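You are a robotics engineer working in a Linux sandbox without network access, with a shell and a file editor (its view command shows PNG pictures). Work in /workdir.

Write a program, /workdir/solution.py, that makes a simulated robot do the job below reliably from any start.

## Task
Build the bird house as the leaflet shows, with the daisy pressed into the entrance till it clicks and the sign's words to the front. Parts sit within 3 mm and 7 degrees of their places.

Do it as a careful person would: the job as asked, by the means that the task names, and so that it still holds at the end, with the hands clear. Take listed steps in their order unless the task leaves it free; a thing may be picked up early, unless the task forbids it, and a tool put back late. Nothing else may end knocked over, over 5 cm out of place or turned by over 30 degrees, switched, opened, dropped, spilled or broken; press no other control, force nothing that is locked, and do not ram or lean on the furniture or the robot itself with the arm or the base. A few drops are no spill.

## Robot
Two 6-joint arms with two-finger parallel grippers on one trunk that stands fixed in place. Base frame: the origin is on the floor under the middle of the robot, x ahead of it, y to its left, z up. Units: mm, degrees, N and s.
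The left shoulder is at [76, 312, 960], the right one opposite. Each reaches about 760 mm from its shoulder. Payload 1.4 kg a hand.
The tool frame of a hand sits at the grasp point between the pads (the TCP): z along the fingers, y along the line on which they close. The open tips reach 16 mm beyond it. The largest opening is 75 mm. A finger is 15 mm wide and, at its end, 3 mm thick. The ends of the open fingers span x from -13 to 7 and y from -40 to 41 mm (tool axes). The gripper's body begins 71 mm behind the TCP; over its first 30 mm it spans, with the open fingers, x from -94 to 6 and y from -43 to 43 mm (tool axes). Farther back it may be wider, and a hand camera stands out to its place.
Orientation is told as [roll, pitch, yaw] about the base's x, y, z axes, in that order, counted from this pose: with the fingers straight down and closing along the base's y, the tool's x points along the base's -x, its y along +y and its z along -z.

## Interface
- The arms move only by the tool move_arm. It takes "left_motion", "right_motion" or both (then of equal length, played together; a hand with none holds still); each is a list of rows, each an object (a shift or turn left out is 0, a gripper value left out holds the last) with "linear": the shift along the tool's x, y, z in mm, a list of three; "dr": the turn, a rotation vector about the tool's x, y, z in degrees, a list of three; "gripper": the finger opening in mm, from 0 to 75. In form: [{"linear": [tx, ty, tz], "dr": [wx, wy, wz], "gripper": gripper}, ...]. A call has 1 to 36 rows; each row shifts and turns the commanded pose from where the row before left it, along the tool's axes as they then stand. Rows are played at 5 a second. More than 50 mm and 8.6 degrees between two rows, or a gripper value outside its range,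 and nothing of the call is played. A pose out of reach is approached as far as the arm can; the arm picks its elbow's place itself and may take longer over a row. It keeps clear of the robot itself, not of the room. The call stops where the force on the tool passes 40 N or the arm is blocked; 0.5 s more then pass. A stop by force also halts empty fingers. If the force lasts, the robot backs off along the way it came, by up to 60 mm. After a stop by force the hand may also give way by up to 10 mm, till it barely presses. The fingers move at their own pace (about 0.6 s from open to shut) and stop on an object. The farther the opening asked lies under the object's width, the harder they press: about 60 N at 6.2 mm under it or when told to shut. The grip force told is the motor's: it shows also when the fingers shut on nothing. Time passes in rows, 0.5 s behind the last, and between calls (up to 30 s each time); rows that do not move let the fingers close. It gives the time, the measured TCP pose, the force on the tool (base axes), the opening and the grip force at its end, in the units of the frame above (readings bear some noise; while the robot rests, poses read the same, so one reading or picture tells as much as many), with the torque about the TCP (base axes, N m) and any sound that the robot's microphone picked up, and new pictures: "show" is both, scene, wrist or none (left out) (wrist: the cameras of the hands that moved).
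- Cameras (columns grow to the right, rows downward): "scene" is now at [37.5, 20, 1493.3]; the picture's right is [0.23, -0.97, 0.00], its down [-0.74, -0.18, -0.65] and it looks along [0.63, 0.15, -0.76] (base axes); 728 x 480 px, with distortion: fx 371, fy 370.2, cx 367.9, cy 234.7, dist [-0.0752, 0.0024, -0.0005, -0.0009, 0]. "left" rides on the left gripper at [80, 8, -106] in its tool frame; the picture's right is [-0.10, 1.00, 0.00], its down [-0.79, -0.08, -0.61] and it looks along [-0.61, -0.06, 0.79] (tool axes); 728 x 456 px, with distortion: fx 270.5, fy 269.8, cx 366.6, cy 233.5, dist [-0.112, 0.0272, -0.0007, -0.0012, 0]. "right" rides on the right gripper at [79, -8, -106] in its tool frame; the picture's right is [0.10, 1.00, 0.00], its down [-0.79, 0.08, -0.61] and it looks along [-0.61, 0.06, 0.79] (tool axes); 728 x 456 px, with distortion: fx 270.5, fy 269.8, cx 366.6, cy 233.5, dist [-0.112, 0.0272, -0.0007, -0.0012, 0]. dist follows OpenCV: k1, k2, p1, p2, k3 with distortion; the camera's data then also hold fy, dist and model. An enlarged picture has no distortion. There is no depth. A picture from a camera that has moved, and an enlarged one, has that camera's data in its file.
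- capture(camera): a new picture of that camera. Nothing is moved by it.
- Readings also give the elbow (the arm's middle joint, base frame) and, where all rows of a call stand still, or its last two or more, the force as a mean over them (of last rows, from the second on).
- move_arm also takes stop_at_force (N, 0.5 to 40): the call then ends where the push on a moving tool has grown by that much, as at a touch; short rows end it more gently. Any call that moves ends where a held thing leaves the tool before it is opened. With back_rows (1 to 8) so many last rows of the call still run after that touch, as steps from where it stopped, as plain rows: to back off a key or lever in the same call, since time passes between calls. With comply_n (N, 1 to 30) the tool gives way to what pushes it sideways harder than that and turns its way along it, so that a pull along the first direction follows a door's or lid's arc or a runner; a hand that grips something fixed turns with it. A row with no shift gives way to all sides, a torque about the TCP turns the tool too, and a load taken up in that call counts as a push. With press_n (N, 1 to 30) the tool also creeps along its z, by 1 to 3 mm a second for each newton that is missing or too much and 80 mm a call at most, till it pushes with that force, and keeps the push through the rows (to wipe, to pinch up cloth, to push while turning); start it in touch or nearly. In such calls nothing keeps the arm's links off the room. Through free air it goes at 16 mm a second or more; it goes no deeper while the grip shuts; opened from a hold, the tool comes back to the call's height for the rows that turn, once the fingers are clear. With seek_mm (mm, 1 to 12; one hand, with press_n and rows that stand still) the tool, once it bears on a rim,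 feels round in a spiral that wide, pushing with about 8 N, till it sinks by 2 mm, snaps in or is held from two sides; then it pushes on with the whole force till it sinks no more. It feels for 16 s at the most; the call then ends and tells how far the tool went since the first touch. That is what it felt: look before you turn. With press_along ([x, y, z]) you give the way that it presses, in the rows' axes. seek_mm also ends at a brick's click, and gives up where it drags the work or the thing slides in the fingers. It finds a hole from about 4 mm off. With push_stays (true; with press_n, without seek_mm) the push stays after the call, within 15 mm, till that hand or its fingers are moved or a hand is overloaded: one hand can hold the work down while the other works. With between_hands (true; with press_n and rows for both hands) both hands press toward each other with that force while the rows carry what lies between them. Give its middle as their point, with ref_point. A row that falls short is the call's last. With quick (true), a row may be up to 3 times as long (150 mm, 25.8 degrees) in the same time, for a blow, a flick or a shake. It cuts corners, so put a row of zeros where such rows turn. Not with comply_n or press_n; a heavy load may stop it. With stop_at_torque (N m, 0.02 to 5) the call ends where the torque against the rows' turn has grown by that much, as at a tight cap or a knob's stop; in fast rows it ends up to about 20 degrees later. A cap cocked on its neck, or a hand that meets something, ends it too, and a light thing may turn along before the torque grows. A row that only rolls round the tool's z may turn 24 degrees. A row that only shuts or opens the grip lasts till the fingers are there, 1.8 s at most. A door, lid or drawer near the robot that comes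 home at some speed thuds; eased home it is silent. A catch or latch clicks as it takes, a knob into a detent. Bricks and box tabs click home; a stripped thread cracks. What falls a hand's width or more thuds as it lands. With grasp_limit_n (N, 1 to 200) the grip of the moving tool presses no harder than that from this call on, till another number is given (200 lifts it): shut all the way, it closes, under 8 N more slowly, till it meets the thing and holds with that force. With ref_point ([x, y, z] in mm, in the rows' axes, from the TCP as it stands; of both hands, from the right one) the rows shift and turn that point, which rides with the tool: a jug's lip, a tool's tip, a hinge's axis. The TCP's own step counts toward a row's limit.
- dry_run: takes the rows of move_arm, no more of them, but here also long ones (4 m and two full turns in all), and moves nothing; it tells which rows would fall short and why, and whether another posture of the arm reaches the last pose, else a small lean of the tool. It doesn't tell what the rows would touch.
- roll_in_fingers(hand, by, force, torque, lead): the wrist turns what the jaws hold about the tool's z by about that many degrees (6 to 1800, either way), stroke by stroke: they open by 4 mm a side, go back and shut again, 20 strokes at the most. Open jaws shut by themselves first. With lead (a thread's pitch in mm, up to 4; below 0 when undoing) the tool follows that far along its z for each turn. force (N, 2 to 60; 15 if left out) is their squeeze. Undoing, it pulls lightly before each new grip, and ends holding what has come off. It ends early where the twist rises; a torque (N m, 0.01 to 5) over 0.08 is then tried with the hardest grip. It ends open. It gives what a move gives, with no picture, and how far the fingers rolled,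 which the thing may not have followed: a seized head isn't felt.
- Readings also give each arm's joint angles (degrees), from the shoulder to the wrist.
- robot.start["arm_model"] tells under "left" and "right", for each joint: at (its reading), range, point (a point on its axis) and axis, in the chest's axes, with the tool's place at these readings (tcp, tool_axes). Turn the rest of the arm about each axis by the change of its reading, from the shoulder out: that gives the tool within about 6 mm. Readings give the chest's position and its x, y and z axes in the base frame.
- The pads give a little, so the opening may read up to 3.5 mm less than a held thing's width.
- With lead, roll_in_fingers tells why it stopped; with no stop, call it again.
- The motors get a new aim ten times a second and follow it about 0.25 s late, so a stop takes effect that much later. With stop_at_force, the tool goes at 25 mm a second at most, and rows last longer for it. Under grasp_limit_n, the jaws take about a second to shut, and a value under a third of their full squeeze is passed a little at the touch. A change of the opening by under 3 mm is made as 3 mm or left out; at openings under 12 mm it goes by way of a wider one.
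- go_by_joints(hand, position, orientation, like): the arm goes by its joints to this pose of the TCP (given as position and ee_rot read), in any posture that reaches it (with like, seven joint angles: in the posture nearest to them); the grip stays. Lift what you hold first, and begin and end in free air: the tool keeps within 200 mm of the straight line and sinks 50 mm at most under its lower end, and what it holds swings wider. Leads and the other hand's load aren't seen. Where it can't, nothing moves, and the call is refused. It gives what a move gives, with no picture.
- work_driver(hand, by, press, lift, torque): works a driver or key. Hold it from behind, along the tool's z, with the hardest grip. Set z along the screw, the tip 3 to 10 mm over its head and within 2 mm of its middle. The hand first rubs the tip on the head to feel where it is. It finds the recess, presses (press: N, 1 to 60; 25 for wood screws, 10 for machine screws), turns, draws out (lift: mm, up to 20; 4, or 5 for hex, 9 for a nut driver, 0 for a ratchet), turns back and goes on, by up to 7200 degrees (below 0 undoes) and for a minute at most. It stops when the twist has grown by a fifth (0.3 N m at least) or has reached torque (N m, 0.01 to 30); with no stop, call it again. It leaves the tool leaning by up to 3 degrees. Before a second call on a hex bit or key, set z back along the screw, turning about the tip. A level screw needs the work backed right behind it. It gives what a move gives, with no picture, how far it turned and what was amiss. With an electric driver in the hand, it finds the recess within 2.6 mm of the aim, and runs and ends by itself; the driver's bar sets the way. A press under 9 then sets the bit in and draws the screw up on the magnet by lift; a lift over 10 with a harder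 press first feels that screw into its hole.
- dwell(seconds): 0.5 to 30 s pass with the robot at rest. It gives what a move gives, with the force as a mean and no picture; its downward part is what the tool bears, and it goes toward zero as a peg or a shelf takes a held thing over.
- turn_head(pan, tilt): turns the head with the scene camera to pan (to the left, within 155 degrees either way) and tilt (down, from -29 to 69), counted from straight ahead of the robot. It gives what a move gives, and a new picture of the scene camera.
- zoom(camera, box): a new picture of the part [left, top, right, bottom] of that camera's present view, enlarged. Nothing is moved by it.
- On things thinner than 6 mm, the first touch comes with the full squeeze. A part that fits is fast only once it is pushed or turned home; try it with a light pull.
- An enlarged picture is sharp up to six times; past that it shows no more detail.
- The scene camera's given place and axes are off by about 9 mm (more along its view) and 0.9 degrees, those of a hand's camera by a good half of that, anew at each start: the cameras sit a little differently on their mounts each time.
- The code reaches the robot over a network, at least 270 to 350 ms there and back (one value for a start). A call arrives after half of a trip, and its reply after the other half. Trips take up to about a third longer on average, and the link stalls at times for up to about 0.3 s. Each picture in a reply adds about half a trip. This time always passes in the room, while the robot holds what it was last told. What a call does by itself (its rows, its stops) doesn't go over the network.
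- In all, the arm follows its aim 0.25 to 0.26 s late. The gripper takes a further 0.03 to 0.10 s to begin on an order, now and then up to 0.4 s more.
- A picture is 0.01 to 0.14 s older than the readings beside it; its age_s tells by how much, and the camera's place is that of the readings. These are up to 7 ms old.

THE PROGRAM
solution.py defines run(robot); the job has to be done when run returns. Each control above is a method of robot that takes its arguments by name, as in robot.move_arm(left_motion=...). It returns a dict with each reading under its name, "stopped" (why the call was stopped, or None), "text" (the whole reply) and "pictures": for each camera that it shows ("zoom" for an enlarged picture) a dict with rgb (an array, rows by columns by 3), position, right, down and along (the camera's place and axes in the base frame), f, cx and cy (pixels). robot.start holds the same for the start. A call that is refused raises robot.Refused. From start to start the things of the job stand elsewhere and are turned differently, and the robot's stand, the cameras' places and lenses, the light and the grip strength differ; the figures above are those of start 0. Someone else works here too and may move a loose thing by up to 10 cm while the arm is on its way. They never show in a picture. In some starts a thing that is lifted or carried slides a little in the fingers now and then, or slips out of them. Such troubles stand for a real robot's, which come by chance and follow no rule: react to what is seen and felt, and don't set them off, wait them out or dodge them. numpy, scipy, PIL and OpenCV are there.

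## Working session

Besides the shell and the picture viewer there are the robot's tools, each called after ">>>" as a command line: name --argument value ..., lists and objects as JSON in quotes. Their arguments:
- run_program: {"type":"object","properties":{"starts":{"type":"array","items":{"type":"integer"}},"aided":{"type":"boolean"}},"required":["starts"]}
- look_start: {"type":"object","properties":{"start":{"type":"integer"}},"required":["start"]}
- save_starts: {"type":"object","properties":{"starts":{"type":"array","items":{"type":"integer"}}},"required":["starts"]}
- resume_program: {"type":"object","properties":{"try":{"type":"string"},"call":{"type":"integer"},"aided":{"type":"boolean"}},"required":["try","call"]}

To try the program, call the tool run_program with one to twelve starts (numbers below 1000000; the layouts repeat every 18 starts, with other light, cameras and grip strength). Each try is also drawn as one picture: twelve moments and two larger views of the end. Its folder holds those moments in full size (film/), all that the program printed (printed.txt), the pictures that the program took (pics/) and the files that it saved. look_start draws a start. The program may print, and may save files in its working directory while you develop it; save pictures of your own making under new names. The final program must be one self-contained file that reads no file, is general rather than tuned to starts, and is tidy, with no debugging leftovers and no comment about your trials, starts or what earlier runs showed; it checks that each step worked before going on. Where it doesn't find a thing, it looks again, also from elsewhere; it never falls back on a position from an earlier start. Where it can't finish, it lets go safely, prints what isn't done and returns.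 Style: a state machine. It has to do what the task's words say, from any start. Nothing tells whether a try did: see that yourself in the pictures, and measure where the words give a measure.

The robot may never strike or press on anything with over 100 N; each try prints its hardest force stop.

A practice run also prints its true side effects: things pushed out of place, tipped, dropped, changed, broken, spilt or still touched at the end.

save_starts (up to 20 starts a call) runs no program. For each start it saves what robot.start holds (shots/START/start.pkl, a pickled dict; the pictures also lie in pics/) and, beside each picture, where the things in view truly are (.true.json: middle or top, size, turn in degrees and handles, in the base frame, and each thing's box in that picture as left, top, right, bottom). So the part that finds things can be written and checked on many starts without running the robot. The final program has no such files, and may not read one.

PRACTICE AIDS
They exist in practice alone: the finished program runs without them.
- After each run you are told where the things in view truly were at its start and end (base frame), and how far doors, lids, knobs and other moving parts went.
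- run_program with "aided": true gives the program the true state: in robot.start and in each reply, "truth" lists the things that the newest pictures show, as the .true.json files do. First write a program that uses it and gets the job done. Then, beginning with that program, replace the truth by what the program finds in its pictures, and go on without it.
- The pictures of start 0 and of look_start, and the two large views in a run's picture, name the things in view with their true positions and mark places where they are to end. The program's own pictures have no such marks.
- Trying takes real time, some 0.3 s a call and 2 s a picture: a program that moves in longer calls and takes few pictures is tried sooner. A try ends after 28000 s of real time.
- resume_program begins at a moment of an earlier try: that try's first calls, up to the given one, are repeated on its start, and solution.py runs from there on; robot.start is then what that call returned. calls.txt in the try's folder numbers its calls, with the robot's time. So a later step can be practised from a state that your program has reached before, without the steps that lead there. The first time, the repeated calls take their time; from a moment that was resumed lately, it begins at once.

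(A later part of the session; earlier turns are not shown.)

```bash
cd /workdir && cat src/a_geometry.py src/b_vision.py
```

```text
import collections
import dataclasses
import functools
import itertools
import re

import cv2
import numpy as np
from scipy.spatial.transform import Rotation

X, Y, Z = np.eye(3)


class Trouble(Exception):
    """Something is not as it should be; the job goes on from a new look at the table."""


# ---------------------------------------------------------------- poses (4 x 4 matrices, mm and degrees)

def frame(rotation=None, place=(0, 0, 0)):
    T = np.eye(4)
    if rotation is not None:
        T[:3, :3] = rotation
    T[:3, 3] = place
    return T


def shift(*v):
    return frame(None, np.ravel(v))


def turn(vector):
    """The pose that turns by a rotation vector."""
    return frame(cv2.Rodrigues(np.radians(np.asarray(vector, float)))[0])


def standing(x, y, z, yaw):
    return shift(x, y, z) @ turn(Z * yaw)


def inv(T):
    return frame(T[:3, :3].T, -T[:3, :3].T @ T[:3, 3])


def apply(T, points):
    return np.asarray(points, float) @ T[:3, :3].T + T[:3, 3]


def rotvec(T):
    return Rotation.from_matrix(T[:3, :3]).as_rotvec(degrees=True)


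def yaw_of(T):
    return np.degrees(np.arctan2(T[1, 0], T[0, 0]))


def wrap(angle, period=360):
    return (angle + period / 2) % period - period / 2


def norm(v):
    return np.linalg.norm(v, axis=-1)


def unit(v):
    return v / np.maximum(norm(v), 1e-9)[..., None]


def nudge(six):
    """The pose of a small shift (first three) and turn (last three)."""
    return shift(six[:3]) @ turn(six[3:])


def offset(A, B):
    """The shift and turn from A to B, in A's axes."""
    D = inv(A) @ B
    return np.r_[D[:3, 3], rotvec(D)]


def between(A, B, share):
    return A @ nudge(offset(A, B) * share)


def about(point, T):
    """The motion T, done about a point."""
    return shift(point) @ T @ shift(-np.asarray(point, float))


DOWN = frame(np.diag([-1.0, 1.0, -1.0]))


def tool_pose(place, yaw=0.0, tilt=0.0):
    """The fingers point down, tilted about their closing line toward the heading yaw."""
    return standing(*place, yaw) @ turn(-Y * tilt) @ DOWN


# ---------------------------------------------------------------- shapes

def rectangle(w, h, x=0.0, y=0.0):
    return np.array([(-1, -1), (1, -1), (1, 1), (-1, 1)]) * (w / 2, h / 2) + (x, y)


def oval(w, h, x=0.0, y=0.0, corners=32):
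    a = np.arange(corners) * 2 * np.pi / corners
    return np.c_[np.cos(a) * w / 2 + x, np.sin(a) * h / 2 + y]


def ring(outer, inner):
    a, b = oval(outer, outer), oval(inner, inner)
    return np.r_[a, a[:1], b[:1], b[::-1]]


class Prism:
    """An outline (anticlockwise) drawn out along the z of its own pose; one with no depth is a flat mark."""

    def __init__(self, outline, low, high, pose=None):
        self.outline, self.low, self.high = np.asarray(outline, float), low, high
        self.pose = np.eye(4) if pose is None else pose
        self.back = inv(self.pose)

    def moved(self, pose):
        return Prism(self.outline, self.low, self.high, pose @ self.pose)

    def edges(self):
        """Rows of start, end and the normals of the two faces that meet there."""
        a = self.outline
        b = np.roll(a, -1, 0)
        n = len(a)
        out = np.c_[unit((b - a)[:, ::-1] * (1, -1)), np.zeros(n)]
        up = np.tile(Z, (n, 1))
        a0, b0, a1, b1 = (np.c_[p, np.full(n, z)] for z in (self.low, self.high) for p in (a, b))
        rows = [(a1, b1, up, up)] if self.low == self.high else [
            (a1, b1, up, out), (a0, b0, -up, out), (a0, a1, out, np.roll(out, 1, 0))]
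        rows = np.concatenate([np.stack(r, 1) for r in rows]) @ self.pose[:3, :3].T
        rows[:, :2] += self.pose[:3, 3]
        return rows

    def depth(self, points):
        """Roughly the distance of points from the surface, below 0 inside."""
        p = apply(self.back, points)
        a = self.outline
        e = np.roll(a, -1, 0) - a
        d = p[:, None, :2] - a
        t = np.clip((d * e).sum(2) / (e * e).sum(1), 0, 1)
        side = norm(d - t[..., None] * e).min(1) * np.where(self.holds(p[:, :2]), -1, 1)
        end = np.maximum(self.low - p[:, 2], p[:, 2] - self.high)
        return np.hypot(np.maximum(side, 0), np.maximum(end, 0)) + np.minimum(np.maximum(side, end), 0)

    def holds(self, p):
        a, b = self.outline, np.roll(self.outline, -1, 0)
        spans = (a[:, 1] > p[:, 1:]) != (b[:, 1] > p[:, 1:])
        slope = (b[:, 0] - a[:, 0]) / (b[:, 1] - a[:, 1] + 1e-12)
        return (spans & (p[:, :1] < a[:, 0] + (p[:, 1:] - a[:, 1]) * slope)).sum(1) % 2 == 1

    def hides(self, eye, points):
        """Which points it hides from the eye."""
        eye, p = apply(self.back, eye), apply(self.back, points)
        ray = p - eye
        dz = np.where(np.abs(ray[:, 2]) < 1e-9, 1e-9, ray[:, 2])
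        t = np.sort(np.c_[(self.low - eye[2]) / dz, (self.high - eye[2]) / dz], 1).clip(0, 1)
        near, far = (eye[:2] + ray[:, :2] * t[:, k:k + 1] for k in (0, 1))
        a = self.outline
        hit = (t[:, 1] > t[:, 0]) & (np.maximum(near, far) > a.min(0)).all(1)
        hit &= (np.minimum(near, far) < a.max(0)).all(1)
        if hit.any():
            near, way = near[hit], (far - near)[hit]
            e = np.roll(a, -1, 0) - a
            d = a - near[:, None]
            cross = way[:, :1] * e[:, 1] - way[:, 1:] * e[:, 0] + 1e-12
            s = (d[..., 0] * e[:, 1] - d[..., 1] * e[:, 0]) / cross
            u = (d[..., 0] * way[:, 1:] - d[..., 1] * way[:, :1]) / cross
            hit[hit] = ((s >= 0) & (s <= 1) & (u >= 0) & (u <= 1)).any(1) | self.holds(near)
        return hit


def block(w, d, low, high, x=0.0, y=0.0):
    return Prism(rectangle(w, d, x, y), low, high)


UPRIGHT = turn(X * 90)


def slab(outline, thick, y=0.0):
    """An outline in x and z, with its thickness along y."""
    return Prism(outline, -y - thick / 2, -y + thick / 2, UPRIGHT)


def mark(outline, height, pose=None):
    return Prism(outline, height, height, pose)


class Shape:
    """A rigid thing: solid prisms and flat marks, with points spread along all its edges.

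    A rounded edge, as all are of a smooth shape, shows only where it is part of the silhouette.
    """

    def __init__(self, solids, marks=(), spacing=3.0, smooth=False):
        self.solids = list(solids)
        rows = np.concatenate([p.edges() for p in self.solids + list(marks)])
        lengths = norm(rows[:, 1] - rows[:, 0])
        bend = (rows[:, 2] * rows[:, 3]).sum(1)
        rounded = ((bend > 0.75) | smooth) & (bend < 0.999999)
        counts = np.maximum(np.where((lengths > 3.5) & (spacing < 4), 3, 1), np.round(lengths / spacing)).astype(int)
        edge = np.repeat(np.arange(len(rows)), counts)
        share = np.concatenate([(np.arange(n) + 0.5) / n for n in counts])
        a, b, n1, n2 = rows[edge].transpose(1, 0, 2)
        points = a + (b - a) * share[:, None]
        keep = np.ones(len(points), bool)
        for solid in self.solids:
            keep &= solid.depth(points + 0.05 * (n1 + n2)) > 0
        self.points, self.along = points[keep], unit(b - a)[keep]
        self.normals = np.stack([n1, n2], 1)[keep]
        self.share = (np.minimum(lengths / spacing, 1.5 * np.sqrt(lengths / spacing)) / counts)[edge][keep]
        self.rounded = rounded[edge][keep]
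        self.middle = (self.points.min(0) + self.points.max(0)) / 2
        self.radius = norm(self.points - self.middle).max()

    def hides(self, pose, eye, points):
        back = inv(pose)
        eye, points = apply(back, eye), apply(back, points)
        hidden = np.zeros(len(points), bool)
        ray = unit(points - eye)
        near = norm(np.cross(ray, self.middle - eye)) < self.radius + 1
        if near.any():
            hidden[near] = np.any([solid.hides(eye, points[near]) for solid in self.solids], 0)
        return hidden

    def distance(self, pose, points):
        points = apply(inv(pose), points)
        return np.min([solid.depth(points) for solid in self.solids], 0)


# ---------------------------------------------------------------- pictures and fitting shapes to them

# Turns the logarithms of red, green and blue into brightness and two colour contrasts, alike in any light.
TONES = np.float32([(1 / 3, 1 / 3, 1 / 3), (-2, 2, 0), (0.6, 0.6, -1.2)]).T


class View:
    """One picture with its camera."""

    def __init__(self, picture):
        self.rgb = np.asarray(picture["rgb"])
        self.height, self.width = self.rgb.shape[:2]
        axes = np.array([picture["right"], picture["down"], picture["along"]]).T
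        self.pose = frame(Rotation.from_matrix(axes).as_matrix(), picture["position"])
        self.focal = np.array([picture["f"], picture.get("fy", picture["f"])])
        self.centre = np.array([picture["cx"], picture["cy"]])
        self.dist = np.array(picture.get("dist", [0.0] * 5), float)
        self.layers = {}

    def pixels(self, points):
        """Where points, given in the camera's axes, show."""
        depth = np.maximum(points[..., 2], 1.0)
        x, y = (points[..., 0] / depth).clip(-2.5, 2.5), (points[..., 1] / depth).clip(-2.5, 2.5)
        k1, k2, p1, p2, k3 = self.dist
        r2 = x * x + y * y
        gain = 1 + r2 * (k1 + r2 * (k2 + r2 * k3))
        u = x * gain + 2 * p1 * x * y + p2 * (r2 + 2 * x * x)
        v = y * gain + 2 * p2 * x * y + p1 * (r2 + 2 * y * y)
        return np.stack([u, v], -1) * self.focal + self.centre

    def project(self, points):
        return self.pixels(apply(inv(self.pose), points))

    def rays(self, pixels):
        """The lines of sight through pixels, in the base frame."""
        p = (np.asarray(pixels, float).reshape(-1, 1, 2) - self.centre) / self.focal
        p = cv2.undistortPoints(p, np.eye(3), self.dist)[:, 0]
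        return unit(np.c_[p, np.ones(len(p))]) @ self.pose[:3, :3].T

    def on_level(self, pixels, z):
        rays, eye = self.rays(pixels), self.pose[:3, 3]
        return eye + rays * ((z - eye[2]) / rays[:, 2])[:, None]

    def inside(self, pixels, margin=3):
        return ((pixels > margin) & (pixels < (self.width - 1 - margin, self.height - 1 - margin))).all(-1)

    def soft(self, blur):
        if blur not in self.layers:
            self.layers[blur] = cv2.GaussianBlur(self.rgb.astype(np.float32), (0, 0), blur) + 25
        return self.layers[blur]

    def sample(self, image, pixels):
        shape = pixels.shape[:-1]
        flat = pixels.reshape(-1, 2).astype(np.float32)
        flat = np.pad(flat, ((0, -len(flat) % 512), (0, 0))).reshape(-1, 512, 2)
        values = cv2.remap(image, flat, None, cv2.INTER_LINEAR, borderMode=cv2.BORDER_REPLICATE)
        return values.reshape(-1, *image.shape[2:])[:int(np.prod(shape))].reshape(*shape, *image.shape[2:])


class Outline:
    """The edge points of a shape that a view shows, with the way in which they move in it."""

    def __init__(self, view, shape, pose, cover=(), only=None):
        self.view = view
        local = inv(view.pose) @ pose
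        eye = inv(local)[:3, 3]
        sight = unit(eye - shape.points)
        facing = (shape.normals * sight[:, None]).sum(2)
        keep = (facing.max(1) > 0.02) & ~(shape.rounded & (facing.min(1) > 0))
        keep &= norm(np.cross(sight, shape.along)) > 0.15
        seen = apply(local, shape.points)
        keep &= view.inside(view.pixels(seen)) & (seen[:, 2] > 20)
        if only is not None:
            keep &= only(shape.points)
        index = np.flatnonzero(keep)
        lifted = shape.points[index] + 0.12 * shape.normals[index].sum(1) + 0.3 * sight[index]
        shown = ~shape.hides(np.eye(4), eye, lifted)
        lifted = apply(pose, lifted)
        for other, other_pose in cover:
            shown &= ~other.hides(other_pose, view.pose[:3, 3], lifted)
        index = index[shown]
        self.index, self.points, self.share = index, shape.points[index], shape.share[index]
        self.along = shape.along[index]
        self.place(pose)

    def place(self, pose):
        local = inv(self.view.pose) @ pose
        self.pixels = self.view.pixels(apply(local, self.points))
        self.tangent = unit(self.view.pixels(apply(local, self.points + 0.2 * self.along)) - self.pixels)
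        self.normal = self.tangent[:, ::-1] * (1, -1)
        self.local = local

    def moves(self, pose):
        """How far each point moves across its edge when the shape goes to another pose."""
        pixels = self.view.pixels(apply(inv(self.view.pose) @ pose, self.points))
        return ((pixels - self.pixels) * self.normal).sum(1)

    def profile(self, reach, blur, step=1.0):
        """The strength of an edge at each distance across each point."""
        steps = np.arange(-round(reach / step) - 1, round(reach / step) + 2) * step
        across = self.pixels[:, None] + steps[:, None] * self.normal[:, None]
        image = self.view.soft(blur)
        rgb = sum(self.view.sample(image, across + k * blur * self.tangent[:, None]) for k in (-2, 0, 2)) / 3
        level = rgb.mean(1, keepdims=True) if reach < 16 else rgb[:, 1:-1]
        strength = norm((rgb[:, 2:] - rgb[:, :-2]) / level @ TONES) / (2 * step) * np.hypot(blur, 0.9) * 2.5
        return steps[1:-1], strength * self.view.inside(across[:, 1:-1], 1)

    def match(self, reach, blur):
        """For each point the distance to the likeliest edge, and how clear that edge is (0 to 1)."""
        step = max(0.5, blur / 2)
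        steps, strength = self.profile(reach + step, blur, step)
        left, mid, right = strength[:, :-2], strength[:, 1:-1], strength[:, 2:]
        clear = mid ** 2 / (mid ** 2 + FAINT_EDGE ** 2)
        merit = ((mid >= left) & (mid > right)) * clear * mid ** 0.25 * np.exp(-(steps[1:-1] / reach) ** 2)
        rows, best = np.arange(len(mid)), merit.argmax(1)
        left, mid, right = left[rows, best], mid[rows, best], right[rows, best]
        fine = (0.5 * (left - right) / np.minimum(left - 2 * mid + right, -1e-9)).clip(-1, 1)
        return steps[1:-1][best] + fine * step, clear[rows, best] * (merit[rows, best] > 0)


FAINT_EDGE = 0.07


class Fit:
    """Fits unknowns so that shapes meet the edges in pictures.

    Each item is (view, shape, a function from the unknowns to the shape's pose, what may cover it, which points
    count). The spread tells how far each unknown may lie from zero.
    """

    def __init__(self, items, spread):
        self.items = [tuple(item) + ((), None)[len(item) - 3:] for item in items]
        self.spread = np.array(spread, float)
        self.value = np.zeros(len(self.spread))
        self.support, self.shown, self.merit = 0.0, 0.0, -1.0

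    def outlines(self):
        found = [(Outline(view, shape, pose(self.value), cover, only), pose)
                 for view, shape, pose, cover, only in self.items]
        return [(outline, pose) for outline, pose in found if len(outline.points)]

    def slopes(self, outlines):
        steps = np.diag(np.minimum(self.spread, 1.0) * 0.02)
        return np.concatenate([np.array([outline.moves(pose(self.value + step)) / step.sum() for step in steps]).T
                               for outline, pose in outlines])

    def search(self, trials, blur):
        """Goes to that one of many changes of the unknowns at which most edges are met."""
        outlines = self.outlines()
        if not outlines:
            return self
        pick = slice(None, None, 1 + sum(len(o.points) for o, _ in outlines) // 500)
        moves = np.float32(self.slopes(outlines)[pick]) @ np.float32(trials).T / (blur / 2)
        reach = min(int(np.abs(moves).max()) + 1, 300)
        strength = np.concatenate([o.profile(reach * blur / 2, blur, blur / 2)[1] for o, _ in outlines])[pick]
        share = np.concatenate([o.share for o, _ in outlines])[pick]
        clear = strength / (strength + 3 * FAINT_EDGE)
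        clear = (clear - cv2.blur(clear, (21, 1))) * share[:, None]
        columns = (moves + reach + 0.5).astype(int).clip(0, 2 * reach)
        merit = np.take_along_axis(clear, columns, 1).sum(0) / share.sum()
        merit -= 0.002 * (((self.value + trials) / self.spread) ** 2).sum(1)
        self.value, self.merit = self.value + trials[merit.argmax()], merit.max()
        return self

    def refine(self, reaches=(8, 5, 3, 2, 2)):
        for reach in reaches:
            outlines = self.outlines()
            if not outlines:
                self.support, self.shown = 0.0, 0.0
                return self
            blur = 0.8 if reach < 4 else 1.4 if reach < 10 else 2.4
            gap, clear = np.concatenate([o.match(reach, blur) for o, _ in outlines], 1)
            share = np.concatenate([o.share for o, _ in outlines])
            slopes = self.slopes(outlines)
            change = np.zeros(len(self.value))
            for scale in reach * np.array([1.0, 0.6, 0.4, 0.3, 0.3]):
                rest = gap - slopes @ change
                weight = share * clear / (1 + (rest / scale) ** 2) ** 2 / (2 * scale) ** 2
                normal = slopes.T @ (slopes * weight[:, None]) + np.diag(self.spread ** -2)
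                change = np.linalg.solve(normal, slopes.T @ (weight * gap) - self.value / self.spread ** 2)
            self.value = self.value + change
            met = share * clear * (np.abs(gap - slopes @ change) < 1.0)
            self.support, self.shown = met.sum() / max(share.sum(), 20), share.sum()
        return self


def grid(*axes):
    """All combinations of values; each axis is (half its range, its step), or None for zero alone."""
    ranges = [[0.0] if axis is None else np.arange(-round(axis[0] / axis[1]), round(axis[0] / axis[1]) + 1) * axis[1]
              for axis in axes]
    return np.stack(np.meshgrid(*ranges, indexing="ij"), -1).reshape(-1, len(axes))


Sighting = collections.namedtuple("Sighting", "pose support shown")


def locate(views, shape, guesses, spread, span=None, cover=(), axes=None):
    """Fits a shape near a guessed pose, or near the best of several.

    It shifts and turns in the given axes, or else about its middle. The span is the grid that is searched in the
    first view; further views add detail.
    """
    def begin(guess):
        pivot = shift(apply(guess, shape.middle)) if axes is None else axes
        local = inv(pivot) @ guess
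        fit = Fit([(views[0], shape, lambda v: pivot @ nudge(v) @ local, cover)], spread)
        return fit.search(trials, 2.0) if span else fit

    def finish(fit):
        fit.refine((10, 7, 5, 3, 2) if span else (5, 3, 2))
        fit.items = [(view, *fit.items[0][1:]) for view in views]
        fit.refine((5, 3, 2, 2) if len(views) > 1 else (2,))
        return Sighting(fit.items[0][2](fit.value), fit.support, fit.shown)

    trials = grid(*span) if span else None
    fits = sorted(map(begin, np.reshape(guesses, (-1, 4, 4))), key=lambda fit: -fit.merit)
    return max(map(finish, fits[:4]), key=lambda seen: seen.support)


def across(view, pose, reach, step, swing, turn_step):
    """The span of shifts across the line of sight to a pose, and of turns about the upright."""
    along = np.abs(np.reshape(pose, (-1, 4, 4))[0, :3, 3] - view.pose[:3, 3]).argmax()
    return *[None if axis == along else (reach, step) for axis in range(3)], None, None, (swing, turn_step)
```

```bash
cd /workdir && cat src/c_parts.py src/d_arm.py
```

```text
# ---------------------------------------------------------------- the kit
# Each part has x to its right and y to its back, and its origin where it bears on what carries it.

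def mirrored(half):
    """A whole outline from its right half, which is listed from the bottom up."""
    return list(half) + [(-x, z) for x, z in half[::-1] if x]


def peg(width, thick, length, taper=0.8):
    return slab(mirrored([(width / 2 - taper, -length), (width / 2, 2.5 - length), (width / 2, 0)]), thick)


def on_faces(outline, thick):
    return [mark(outline, side * thick / 2, UPRIGHT) for side in (-1, 1)]


POST_HOLES = [(42, 64), (-42, 64), (42, -20), (-42, -20)]
PLATE = Shape([block(200, 160, -16, 0)],
              [mark(rectangle(13, 13, x, y), 0) for x, y in POST_HOLES]
              + [mark(rectangle(41, 5, x, -68), 0) for x in (-60, 60)] + [mark(rectangle(9, 5, -73.5, -46), 0)]
              + [mark(oval(24, 13, x, y, 20), 0) for x, y in ((2, -38), (-2, -54), (2, -70))])

POST_SIDE = np.array([(10, -10, 0), (10, -2.6, 0), (5.7, -2.6, 0), (5.7, 2.6, 0), (10, 2.6, 0)])
POST = Shape([Prism(np.concatenate([apply(turn(Z * 90 * k), POST_SIDE)[:, :2] for k in range(4)]), 0, 100),
              peg(12, 12, 11)], (), 2.5)
WALL = Shape([slab(mirrored([(34, 0), (35.5, 3), (35.5, 97), (34, 100)]), 4)], (), 2.5)
GABLE_OUTLINE = mirrored([(34, 0), (35.5, 3), (35.5, 119), (0, 154)])
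GABLE = Shape([slab(GABLE_OUTLINE, 4)], (), 2.5)
ENTRANCE_HEIGHT = 84
ENTRANCE = Shape([slab(GABLE_OUTLINE, 4)],
                 [rim for size in (25, 28, 39) for rim in on_faces(oval(size, size, 0, ENTRANCE_HEIGHT), 4)], 2.5)
PICKET = np.array(mirrored([(5, 0), (5, 33), (0, 40)]))
FENCE = Shape([slab(PICKET + (x, 0), 5) for x in (-24, -8, 8, 24)]
              + [block(64, 4, low, low + 7) for low in (0, 20)] + [peg(40, 4, 11)], (), 1.5)
SIGN = Shape([peg(8, 4, 11.5), block(15, 11, 0, 4), block(12, 4, 4, 46), slab(oval(48, 32, 0, 60), 6)], (), 1.5)
BIRD = Shape([peg(6, 6, 11.5, 0.5), Prism(oval(12, 12, corners=16), 0, 3.6), slab(oval(30, 21, 0, 14), 14),
              slab(oval(14, 14, 12, 26.5), 12), slab([(18.5, 23.7), (25.5, 25.7), (18.5, 28.3)], 5),
              slab([(-13.5, 14.5), (-8.5, 21.5), (-22.5, 31.5), (-27.3, 24.5)], 6)], (), 1.2)
PETAL = oval(16, 12.4, 19.3, 0, 16)
DAISY = Shape([Prism(ring(24, 17), -9, 0), Prism(ring(30, 17), 0, 15)]
              + [Prism(PETAL, 0, 3, turn(Z * 45 * k)) for k in range(8)], (), 1.5)
ROOF_SLOPE = [(0, 0), (66, -66), (69.5, -62.5), (3.5, 3.5)]
ROOF = Shape([slab(ROOF_SLOPE, 122), slab([(-x, z) for x, z in ROOF_SLOPE[::-1]], 122), block(14, 122, 2, 26),
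              block(14, 78, -22, -10)], [mark(rectangle(7, 7), 26)])

BOARD = Shape([block(280, 300, -6, 0)], (), 6)
TABLE_TOP, BOARD_TOP, PLATE_TOP = 750.0, 756.0, 766.0

# Colours, as the two contrasts of View.tones less those of the table.
LAWN, BROWN, GREEN, WHITE = (0.47, 0.17), (-0.39, 0.32), (0.2, 0.14), (0.03, -0.09)
PINK, BLUE, YELLOW = (-0.3, 0.0), (0.6, -0.5), (-0.22, 0.8)


@dataclasses.dataclass(eq=False)
class Grasp:
    """The hand's pose in a part's frame, and the part's width between the fingers."""
    hand: np.ndarray
    width: float
    tilt: float = 0.0
    cost: float = 0.0


def grasps(point, closing, width, depth=6.0, cost=0.0, turns=(0, 180), tilts=range(-120, 121, 10)):
    """Ways for the hand to hold a point of a part, at many tilts; closing is the heading of the closing line."""
    return [Grasp(tool_pose(point, closing - 90 + flip, tilt) @ shift(0, 0, -depth), width, tilt, cost)
            for flip in turns for tilt in tilts]


def tip_grasps(point, width, thick, cost, turns=(0, 180)):
    """Ways to hold a part across its width with the fingers' corners alone, as it lies on one of its faces."""
    found = []
    for flip, side, slant in itertools.product(turns, (-1, 1), range(-50, 51, 10)):
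        tilt = side * (90 - slant)
        corner = (side * np.clip(slant / 3, -6, 6), 0, 16)
        low = apply(standing(*point, flip - 90), (side * (thick / 2 - 1.7), 0, 0))
        found.append(Grasp(tool_pose(low, flip - 90, tilt) @ shift(-np.array(corner)), width, tilt, cost))
    return found


def ranked(holds, tilt, leeway=30):
    """The grasps, with a cost for straying from a tilt, best first."""
    return sorted((dataclasses.replace(g, cost=g.cost + (abs(g.tilt - tilt) / leeway) ** 1.5) for g in holds),
                  key=lambda g: g.cost)


def hull(*solids):
    return Shape(solids, (), 9)


def lying(height, middle, sides=(90, -90)):
    """A part's poses on its faces, about the point of the table under its middle."""
    return [shift(0, 0, height) @ turn(X * side) @ shift(0, 0, -middle) for side in sides]


class Kind:
    """A kind of part.

    shape, solid: its look and its rough solid; patch: the part of it that has the colour. twins: in how many turns about its z it is the same.
    rests: its poses on a flat top. mouth: its points that first meet its place, sink mm before it is home.
    slack: how far these may be off in x and y. wobble: how far it may sit off its place (mm and degrees).
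    tilt: the hand's tilt that suits it best.
    """

    def __init__(self, name, shape, solid, colour, twins, rests, mouth, sink, slack, wobble, holds, tilt=25,
                 patch=None, rolls=False):
        self.rolls, self.topples = rolls, 10 < sink < 20
        self.name, self.shape, self.solid, self.colour, self.rests = name, shape, solid, colour, rests
        self.mouth, self.sink, self.slack, self.wobble = np.array(mouth, float), sink, np.array(slack), wobble
        self.twins = [turn(Z * 360 * k / twins) for k in range(twins)]
        self.grasps = ranked(holds, tilt)
        self.balls = np.c_[solid.points, np.zeros(len(solid.points))]
        self.patch = solid if patch is None else hull(*shape.solids[patch])


PEG_WOBBLE, PANEL_WOBBLE = (0.5, 0.5, 0.5, 1, 1, 3), (0.8, 0.6, 0.5, 1, 0.8, 1)
PANEL_MOUTH = [(-34, 0, 0), (34, 0, 0)]
GABLE_SOLID = hull(slab(mirrored([(35.5, 0), (35.5, 119), (0, 154)]), 4))


def gable_grasps(turns):
    return (grasps((0, 0, 126), 90, 4, turns=turns) + grasps((0, 0, 112), 90, 4, 6, 0.2, turns)
            + grasps((0, 0, 112), 0, 71, 9, 1.5, turns) + tip_grasps((0, 0, 112), 71, 4, 4, turns))


A_POST = Kind("post", POST, hull(block(20, 20, 0, 100), block(12, 12, -11, 0)), WHITE, 4,
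              lying(10, 50, (90,)) + [shift(0, 0, 11)], [(0, 0, -11)], 11, (0.5, 0.5), PEG_WOBBLE,
              grasps((0, 0, 80), 90, 20, 3, turns=(0,)) + grasps((0, 0, 80), 90, 20, 11, 2, (0,)))
A_WALL = Kind("side wall", WALL, hull(block(71, 4, 0, 100)), GREEN, 2,
              lying(2, 50, (90,)), PANEL_MOUTH, 100, (1.3, 0.45), PANEL_WOBBLE,
              grasps((0, 0, 82), 90, 4, turns=(0,)) + grasps((0, 0, 89), 90, 4, 6, 0.4, (0,))
              + grasps((-12, 0, 87), 90, 4, 6, 0.8) + tip_grasps((0, 0, 85), 71, 4, 4, (0,)))
A_GABLE = Kind("plain gable", GABLE, GABLE_SOLID, GREEN, 2,
               lying(2, 70, (90,)), PANEL_MOUTH, 100, (1.3, 0.45), PANEL_WOBBLE, gable_grasps((0,)))
AN_ENTRANCE = Kind("entrance gable", ENTRANCE, GABLE_SOLID, GREEN, 1,
                   lying(2, 70), PANEL_MOUTH, 100, (1.3, 0.45), PANEL_WOBBLE, gable_grasps((0, 180)))
A_DAISY = Kind("daisy", DAISY, hull(Prism(oval(24, 24, corners=8), -9, 0), Prism(oval(55, 55, corners=12), 0, 2),
                                    Prism(oval(30, 30, corners=24), 0, 15)), YELLOW, 8,
               [shift(0, 0, 9), shift(0, 0, 15) @ turn(X * 180)], [(0, 0, -9)], 9, (0.5, 0.5), PEG_WOBBLE,
               [g for closing in (0, 15, 30) for g in grasps((0, 0, 9.7), closing, 30, 12, turns=(0,))], 0,
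               slice(1, 2), True)
A_SIGN = Kind("sign", SIGN, hull(block(8, 4, -11.5, 0), block(15, 11, 0, 4), block(12, 4, 4, 46),
                                 slab(oval(48, 32, 0, 60, 12), 6)), PINK, 1,
              lying(4.3, 35), [(0, 0, -11.5)], 11.5, (0.7, 0.4), PEG_WOBBLE,
              grasps((0, 0, 60), 90, 6) + grasps((0, 0, 60), 0, 48, 5, 0.5) + tip_grasps((0, 0, 60), 48, 6, 4),
              patch=slice(3, 4))
A_FENCE = Kind("fence", FENCE, hull(block(64, 5, 0, 27), block(58, 5, 27, 40), block(40, 4, -11, 0)), WHITE, 2,
               lying(2.5, 15, (90,)), [(-19, 0, -11), (19, 0, -11)], 11, (0.7, 0.4), (0.5, 0.5, 0.5, 2, 0.5, 1),
               grasps((0, 0, 24), 90, 5, turns=(0,)) + grasps((0, 0, 23.5), 0, 64, 7, 0.6, (0,), range(-60, 61, 5))
               + [g for x in (12, 22) for g in grasps((x, 0, 26), 90, 5, 8, x / 40)]
               + tip_grasps((0, 0, 23.5), 64, 5, 4, (0,)))
A_ROOF = Kind("roof", ROOF, hull(*ROOF.solids), WHITE, 2,
              [shift(0, 0, 66)], [(0, -39, -22), (0, 39, -22)], 22, (2.0, 0.7), (1, 1, 1, 1.5, 2, 1.5),
              grasps((0, 0, 13), 0, 14, 11, turns=(0,)))
A_BIRD = Kind("bird", BIRD, hull(block(6, 6, -11.5, 0), block(12, 12, 0, 4), slab(oval(30, 21, 0, 14, 8), 14),
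                                 block(14, 12, 20, 33.5, 12), block(52, 6, 22, 30, -1)), BLUE, 1,
              [shift(0, 0, 11.5)] + lying(7, 14), [(0, 0, -11.5)], 11.5, (0.5, 0.45), (0.5, 0.5, 0.5, 2, 2, 4),
              grasps((0, 0, 15), 90, 14, 8) + grasps((-0.9, 0, 25), 0, 52.8, 7, 1.0)
              + tip_grasps((-0.9, 0, 25), 52.8, 14, 2), patch=slice(2, 6), rolls=True)

STEADYING = ranked(grasps((0, 0, 131), 90, 4), 70, 15)

# The leaflet's steps: each part, its place on the plate, and the earlier steps whose parts guide it there.
Step = collections.namedtuple("Step", "kind slot guides")
STEPS = [Step(A_POST, shift(x, y, 0), ()) for x, y in POST_HOLES] + [
    Step(A_WALL, standing(42, 22, 0, 90), (2, 0)), Step(A_WALL, standing(-42, 22, 0, 90), (3, 1)),
    Step(A_GABLE, shift(0, 64, 0), (1, 0)), Step(AN_ENTRANCE, shift(0, -20, 0), (3, 2)),
    Step(A_DAISY, shift(0, -22, ENTRANCE_HEIGHT) @ UPRIGHT, (7,)), Step(A_SIGN, shift(-73.5, -46, 0), ()),
    Step(A_FENCE, shift(-60, -68, 0), ()), Step(A_FENCE, shift(60, -68, 0), ()),
    Step(A_ROOF, shift(0, 22, 154), (7, 6)), Step(A_BIRD, shift(0, 22, 180), (12,))]

# The holders on the two boards: the part that each carries, its place, and its width, depth and height.
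HOLDERS = {"left": [(A_POST, (x, -110, 12), (24, 24, 12)) for x in (105, 35, -35, -105)]
           + [(A_WALL, (x, -20, 0), (84, 16, 20)) for x in (65, -65)]
           + [(A_GABLE, (-65, 90, 0), (84, 16, 20)), (AN_ENTRANCE, (65, 90, 0), (84, 16, 20))],
           "right": [(A_SIGN, (95, -30, 12), (20, 16, 12)), (A_BIRD, (100, 85, 12), (18, 18, 12))]
           + [(A_FENCE, (x, -110, 12), (52, 16, 12)) for x in (-85, 15)]}
BOARDS = {side: Shape(BOARD.solids + [block(w, d, 0, h, x, y) for _, (x, y, _), (w, d, h) in holders], (), 5)
          for side, holders in HOLDERS.items()}


# ---------------------------------------------------------------- arms

JOINTS = [0, 1, 3, 4, 5, 6]
STIFFNESS = np.array([80, 80, 80, 15, 10, 10])  # N m per radian


class Chain:
    """The joints of one arm."""

    def __init__(self, model, chest):
        self.rest = np.array(model["at"])[JOINTS]
        self.range = np.array(model["range"])[JOINTS]
        self.points = np.array(model["point"])[JOINTS] + chest
        self.axes = unit(np.array(model["axis"])[JOINTS])
        self.tool = frame(Rotation.from_matrix(np.array(model["tool_axes"]).T).as_matrix(), model["tcp"] + chest)
        self.skews = np.array([np.cross(np.eye(3), axis) for axis in self.axes])
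        self.squares = self.skews @ self.skews

    def forward(self, joints):
        """Tool poses, and the joints' points and axes, for rows of joint angles."""
        angles = np.radians(joints - self.rest)[..., None, None]
        turns = np.eye(3) + np.sin(angles) * self.skews + (1 - np.cos(angles)) * self.squares
        links = np.tile(np.eye(4), (len(joints), 6, 1, 1))
        links[..., :3, :3] = turns
        links[..., :3, 3] = self.points - np.einsum("njab,jb->nja", turns, self.points)
        for k in range(1, 6):
            links[:, k] = links[:, k - 1] @ links[:, k]
        points = np.einsum("njab,jb->nja", links[..., :3, :3], self.points) + links[..., :3, 3]
        return links[:, 5] @ self.tool, points, np.einsum("njab,jb->nja", links[..., :3, :3], self.axes)

    def solve(self, poses):
        """Joint angles for tool poses, and how far each misses its pose."""
        poses = np.array(poses).reshape(-1, 4, 4)
        side = self.axes[0, 2]
        away = poses[:, :3, 3] - self.points[0]
        heading = np.degrees(np.arctan2(away[:, 1], away[:, 0]))
        twist = wrap(np.degrees(np.arctan2(-poses[:, 0, 1], poses[:, 1, 1])) - heading)
        joints = np.tile([0.0, 50.0, 75.0, 35.0, 90.0, 0.0], (len(poses), 1))
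        joints[:, 0], joints[:, 5] = side * heading, -side * twist
        for _ in range(16):
            tools, points, axes = self.forward(joints)
            miss = np.c_[poses[:, :3, 3] - tools[:, :3, 3],
                         200 * Rotation.from_matrix(poses[:, :3, :3] @ tools[:, :3, :3].swapaxes(1, 2)).as_rotvec()]
            if norm(miss).max() < 0.05:
                break
            slopes = np.concatenate([np.cross(axes, tools[:, None, :3, 3] - points), 200 * axes], 2)
            step = np.degrees(np.linalg.solve(slopes @ slopes.swapaxes(1, 2) + 40 * np.eye(6),
                                              slopes @ miss[..., None]))[..., 0]
            joints += step * np.minimum(1, 25 / (np.abs(step).max(1, keepdims=True) + 1e-9))
        return joints, norm(miss)

    def room(self, joints):
        room = np.minimum(joints - self.range[:, 0], self.range[:, 1] - joints).min(1)
        return np.minimum(room, (joints[:, 2] - 15) / 2)


SIDEWAYS = frame(np.array([Y, Z, X]).T)
FINGER_FACE = np.array([(0.6, 14.7), (2.55, 14.7), (7.7, -12.7), (22.15, -46.5), (0.6, -46.5)])
FINGER_MARKS = {side: Shape([], [mark(FINGER_FACE * (side, 1), 6.0, SIDEWAYS)], 1.0) for side in (-1, 1)}
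FINGER_PROFILE = np.array([(-0.7, 17), (3.5, 17), (9, -12), (24.5, -47), (26, -62), (1, -62)])
FINGER_BLADE = np.array([(7, 17), (-7, 17), (-52, -33), (-88, -55), (-88, -62), (7, -62)])
FINGERS = {side: Shape([Prism(FINGER_PROFILE * (side, 1), -6, 7, SIDEWAYS), slab(FINGER_BLADE, 4, 1.5 * side)], (), 50)
           for side in (-1, 1)}
PALM = Shape([block(102, 90, -90, -59, -43)], (), 50)


def finger_rim(points):
    return (points[:, 2] > -45) & ((np.abs(points[:, 1]) > 1) | (points[:, 2] > 14.6))


class Arm:
    """One arm with its hand and camera. It learns where the hand truly is from what that camera sees.

    The unknowns are six joint offsets, six joint gains, a shift of the shoulder and a shift and turn of the tool.
    """

    SPREAD = np.r_[1.3, 1, 1, 3, 3, 3, [0.5] * 6, 12, 12, 4, [2.5] * 3, [0.4] * 3]
    NOISE = np.r_[[0.9] * 3, [0.18] * 3]

    def __init__(self, link, name):
        start = link.robot.start
        self.link, self.name, self.side = link, name, 1 if name == "left" else -1
        self.chain = Chain(start["arm_model"][name], np.array(start["chest position"]))
        self.shoulder = self.chain.points[0]
        self.lens = View(start["pictures"][name])
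        self.mount = inv(self.read) @ self.lens.pose
        self.errors, self.covariance = np.zeros(len(self.SPREAD)), np.diag(self.SPREAD ** 2)
        self.aim = self.read

    def reading(self, key):
        return self.link.latest[f"{self.name}_{key}"]

    @property
    def read(self):
        angles = Rotation.from_euler("xyz", self.reading("ee_rot"), degrees=True)
        return frame(angles.as_matrix(), self.reading("position")) @ DOWN

    @property
    def joints(self):
        return np.array(self.reading("joint angles"))[JOINTS]

    @property
    def gap(self):
        return self.reading("finger_gap")

    @property
    def force(self):
        return np.array(self.reading("force"))

    @property
    def pose(self):
        return self.model(self.read, self.joints, self.errors)

    @property
    def lag(self):
        """Where the aim lies, seen from the hand."""
        return inv(self.read) @ self.aim

    def bent(self, joints, errors):
        return joints + errors[:6] + errors[6:12] * (joints - (0, 40, 70, 50, 90, 0)) / 50

    def model(self, read, joints, errors):
        plain, true = self.chain.forward(np.array([joints, self.bent(joints, errors)]))[0]
        return shift(errors[12:15]) @ true @ inv(plain) @ read @ nudge(errors[15:])

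    def forward(self, joints):
        """True tool poses, and the joints' points and axes, for rows of joint readings."""
        tools, points, axes = self.chain.forward(self.bent(joints, self.errors))
        return shift(self.errors[12:15]) @ tools @ nudge(self.errors[15:]), points + self.errors[12:15], axes

    def solve(self, goals):
        """Joint readings for true poses, and for each the degrees left to the nearest end of a joint's way."""
        joints, miss = self.chain.solve(shift(-self.errors[12:15]) @ np.array(goals) @ inv(nudge(self.errors[15:])))
        joints = 2 * joints - self.bent(joints, self.errors)
        return joints, np.where(miss < 1, self.chain.room(joints), -20 - miss)

    def reads_for(self, goals):
        """The readings at which the hand is truly at the goals."""
        joints = self.solve(goals)[0]
        return [read @ inv(self.model(read, q, self.errors)) @ goal
                for goal, q, read in zip(goals, joints, self.chain.forward(joints)[0])]

    def strain(self, force, point=None):
        """The lead of the aim at which the soft joints exert a force (through a point) and no twist."""
        joints = self.joints
        tools, points, axes = self.forward(joints[None])
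        levers = ((tools[0, :3, 3] if point is None else point) - points[0]) / 1000
        bend = np.degrees(np.cross(axes[0], levers) @ force / STIFFNESS)
        here, there = self.chain.forward(np.array([joints, joints + bend]))[0]
        return inv(here) @ there

    def learn(self, pose):
        """Takes in that the hand has been seen at this pose."""
        read, joints = self.read, self.joints
        for _ in range(2):
            guess = self.model(read, joints, self.errors)
            slopes = np.array([offset(guess, self.model(read, joints, self.errors + step)) / 0.1
                               for step in np.eye(len(self.errors)) * 0.1]).T
            spread = slopes @ self.covariance @ slopes.T + np.diag(2 * self.NOISE ** 2)
            gain = self.covariance @ slopes.T @ np.linalg.inv(spread)
            self.errors = self.errors + gain @ offset(guess, pose)
            self.covariance = self.covariance - gain @ slopes @ self.covariance
        self.covariance += np.diag((0.02 * self.SPREAD) ** 2)

    def cover(self, pose=np.eye(4)):
        """What of the hand may hide things from its camera."""
        return [(FINGERS[s], pose @ shift(0, s * self.gap / 2, 0)) for s in (-1, 1)] + [(PALM, pose)]

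    def picture(self, points=None, margin=12):
        """A picture, placed in the tool's frame; enlarged so that it holds the points (in that frame) if given."""
        if points is None:
            view = self.link.capture(self.name)
        else:
            view = self.link.enlarge(self.name, self.lens, apply(inv(self.mount), points), margin)
        view.pose = self.mount
        return view

    def calibrate(self):
        """Finds where the camera sits on the hand, from the outline of the fingers at two openings."""
        items, given = [], self.mount
        for opening in (20, 75):
            self.grip(opening)
            view = self.picture([(6, y, z) for y in (-45, 45) for z in (16, -30)])
            items += [(view, FINGER_MARKS[s], lambda v, at=shift(0, s * self.gap / 2, 0):
                       given @ inv(nudge(v)) @ inv(given) @ at, (), finger_rim) for s in (-1, 1)]
        fit = Fit(items, [5, 5, 8, 0.4, 0.4, 0.4])
        fit.search(grid((11, 0.6), (11, 0.6), (18, 1.5), None, None, None), 2.4).refine((12, 8, 5, 3, 2, 2))
        if fit.support > 0.5:
            self.mount = given @ nudge(fit.value)
        return fit.support > 0.5

    def rows(self, reads, speed):
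        """Rows that take the aim through poses, starting and ending gently."""
        poses = [self.aim] + list(reads)
        lengths = [max(norm(d[:3]) / speed, norm(d[3:]) / min(7.5, speed / 3.5), 1e-6)
                   for d in map(offset, poses[:-1], poses[1:])]
        counts = np.maximum(1, np.ceil(lengths)).astype(int)
        steps = []
        for k, count in enumerate(counts):
            marks = list(np.arange(1, count + 1) / count)
            if k == 0 and lengths[k] > 0.9:
                marks.insert(0, 0.35 / count)
            if k == len(counts) - 1 and lengths[k] > 0.9:
                marks.insert(-1, 1 - 0.3 / count)
            steps += [between(poses[k], poses[k + 1], share) for share in marks]
        return steps

    def motion(self, steps):
        return [{"linear": d[:3].tolist(), "dr": d[3:].tolist()} for d in map(offset, [self.aim] + steps, steps)]

    def play(self, steps, opening=None, **options):
        """Takes the aim through these poses, one to a row where it can. Tells whether nothing stopped it."""
        steps = [between(a, b, (k + 1) / count) for a, b in zip([self.aim] + steps, steps)
                 for count in [1 + int(max(norm(offset(a, b).reshape(2, 3)) / (48, 8.3)))] for k in range(count)]
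        for first in range(0, len(steps), 36):
            part = steps[first:first + 36]
            rows = self.motion(part)
            if opening is not None:
                rows[0]["gripper"] = float(opening)
            reply = self.link.call("move_arm", **{f"{self.name}_motion": rows}, **options)
            cut = reply["stopped"] is not None or "out of reach" in reply["text"]
            self.aim = self.read if cut else part[-1]
            if cut:
                return False
        return True

    def grip(self, opening, **options):
        self.play([self.aim], opening, **options)

    def go(self, *goals, speed=30, lag=np.eye(4), **options):
        """Moves through true poses, allowing for a lag."""
        return self.play(self.rows([read @ lag for read in self.reads_for(goals)], speed), **options)

    def settle(self, goal, within=1.0):
        """Corrects the aim until the hand is at the goal."""
        wanted = self.reads_for([goal])[0]
        for _ in range(5):
            miss = offset(self.read, wanted)
            if norm(miss[:3]) < within and norm(miss[3:]) < within:
                return
            self.play(self.rows([self.aim @ nudge(miss * (1.0 if norm(miss[:3]) > 3 else 0.75))], 10))


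class Link:
    """The line to the robot; it keeps the latest readings."""

    def __init__(self, robot):
        self.robot, self.latest = robot, dict(robot.start)

    def call(self, control, **arguments):
        try:
            reply = getattr(self.robot, control)(**arguments)
        except self.robot.Refused as refusal:
            raise Trouble(f"the robot refused a call ({refusal})") from refusal
        if "left_position" in reply:
            self.latest = reply
        return reply

    def capture(self, camera):
        return View(self.call("capture", camera=camera)["pictures"][camera])

    def enlarge(self, camera, lens, points, margin):
        """An enlarged picture that holds the points, which are given in the camera's axes."""
        pixels = lens.pixels(np.asarray(points))
        size = np.array([lens.width, lens.height])
        low, high = (pixels.min(0) - margin).clip(0, size), (pixels.max(0) + margin).clip(0, size)
        half = size * max(((high - low) / size).max(), 1 / 6) / 2
        if half[0] > 0.42 * size[0]:
            return self.capture(camera)
        middle = ((low + high) / 2).clip(half, size - half)
        box = [int(round(v)) for v in (*(middle - half), *(middle + half))]
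        return View(self.call("zoom", camera=camera, box=box)["pictures"]["zoom"])
```

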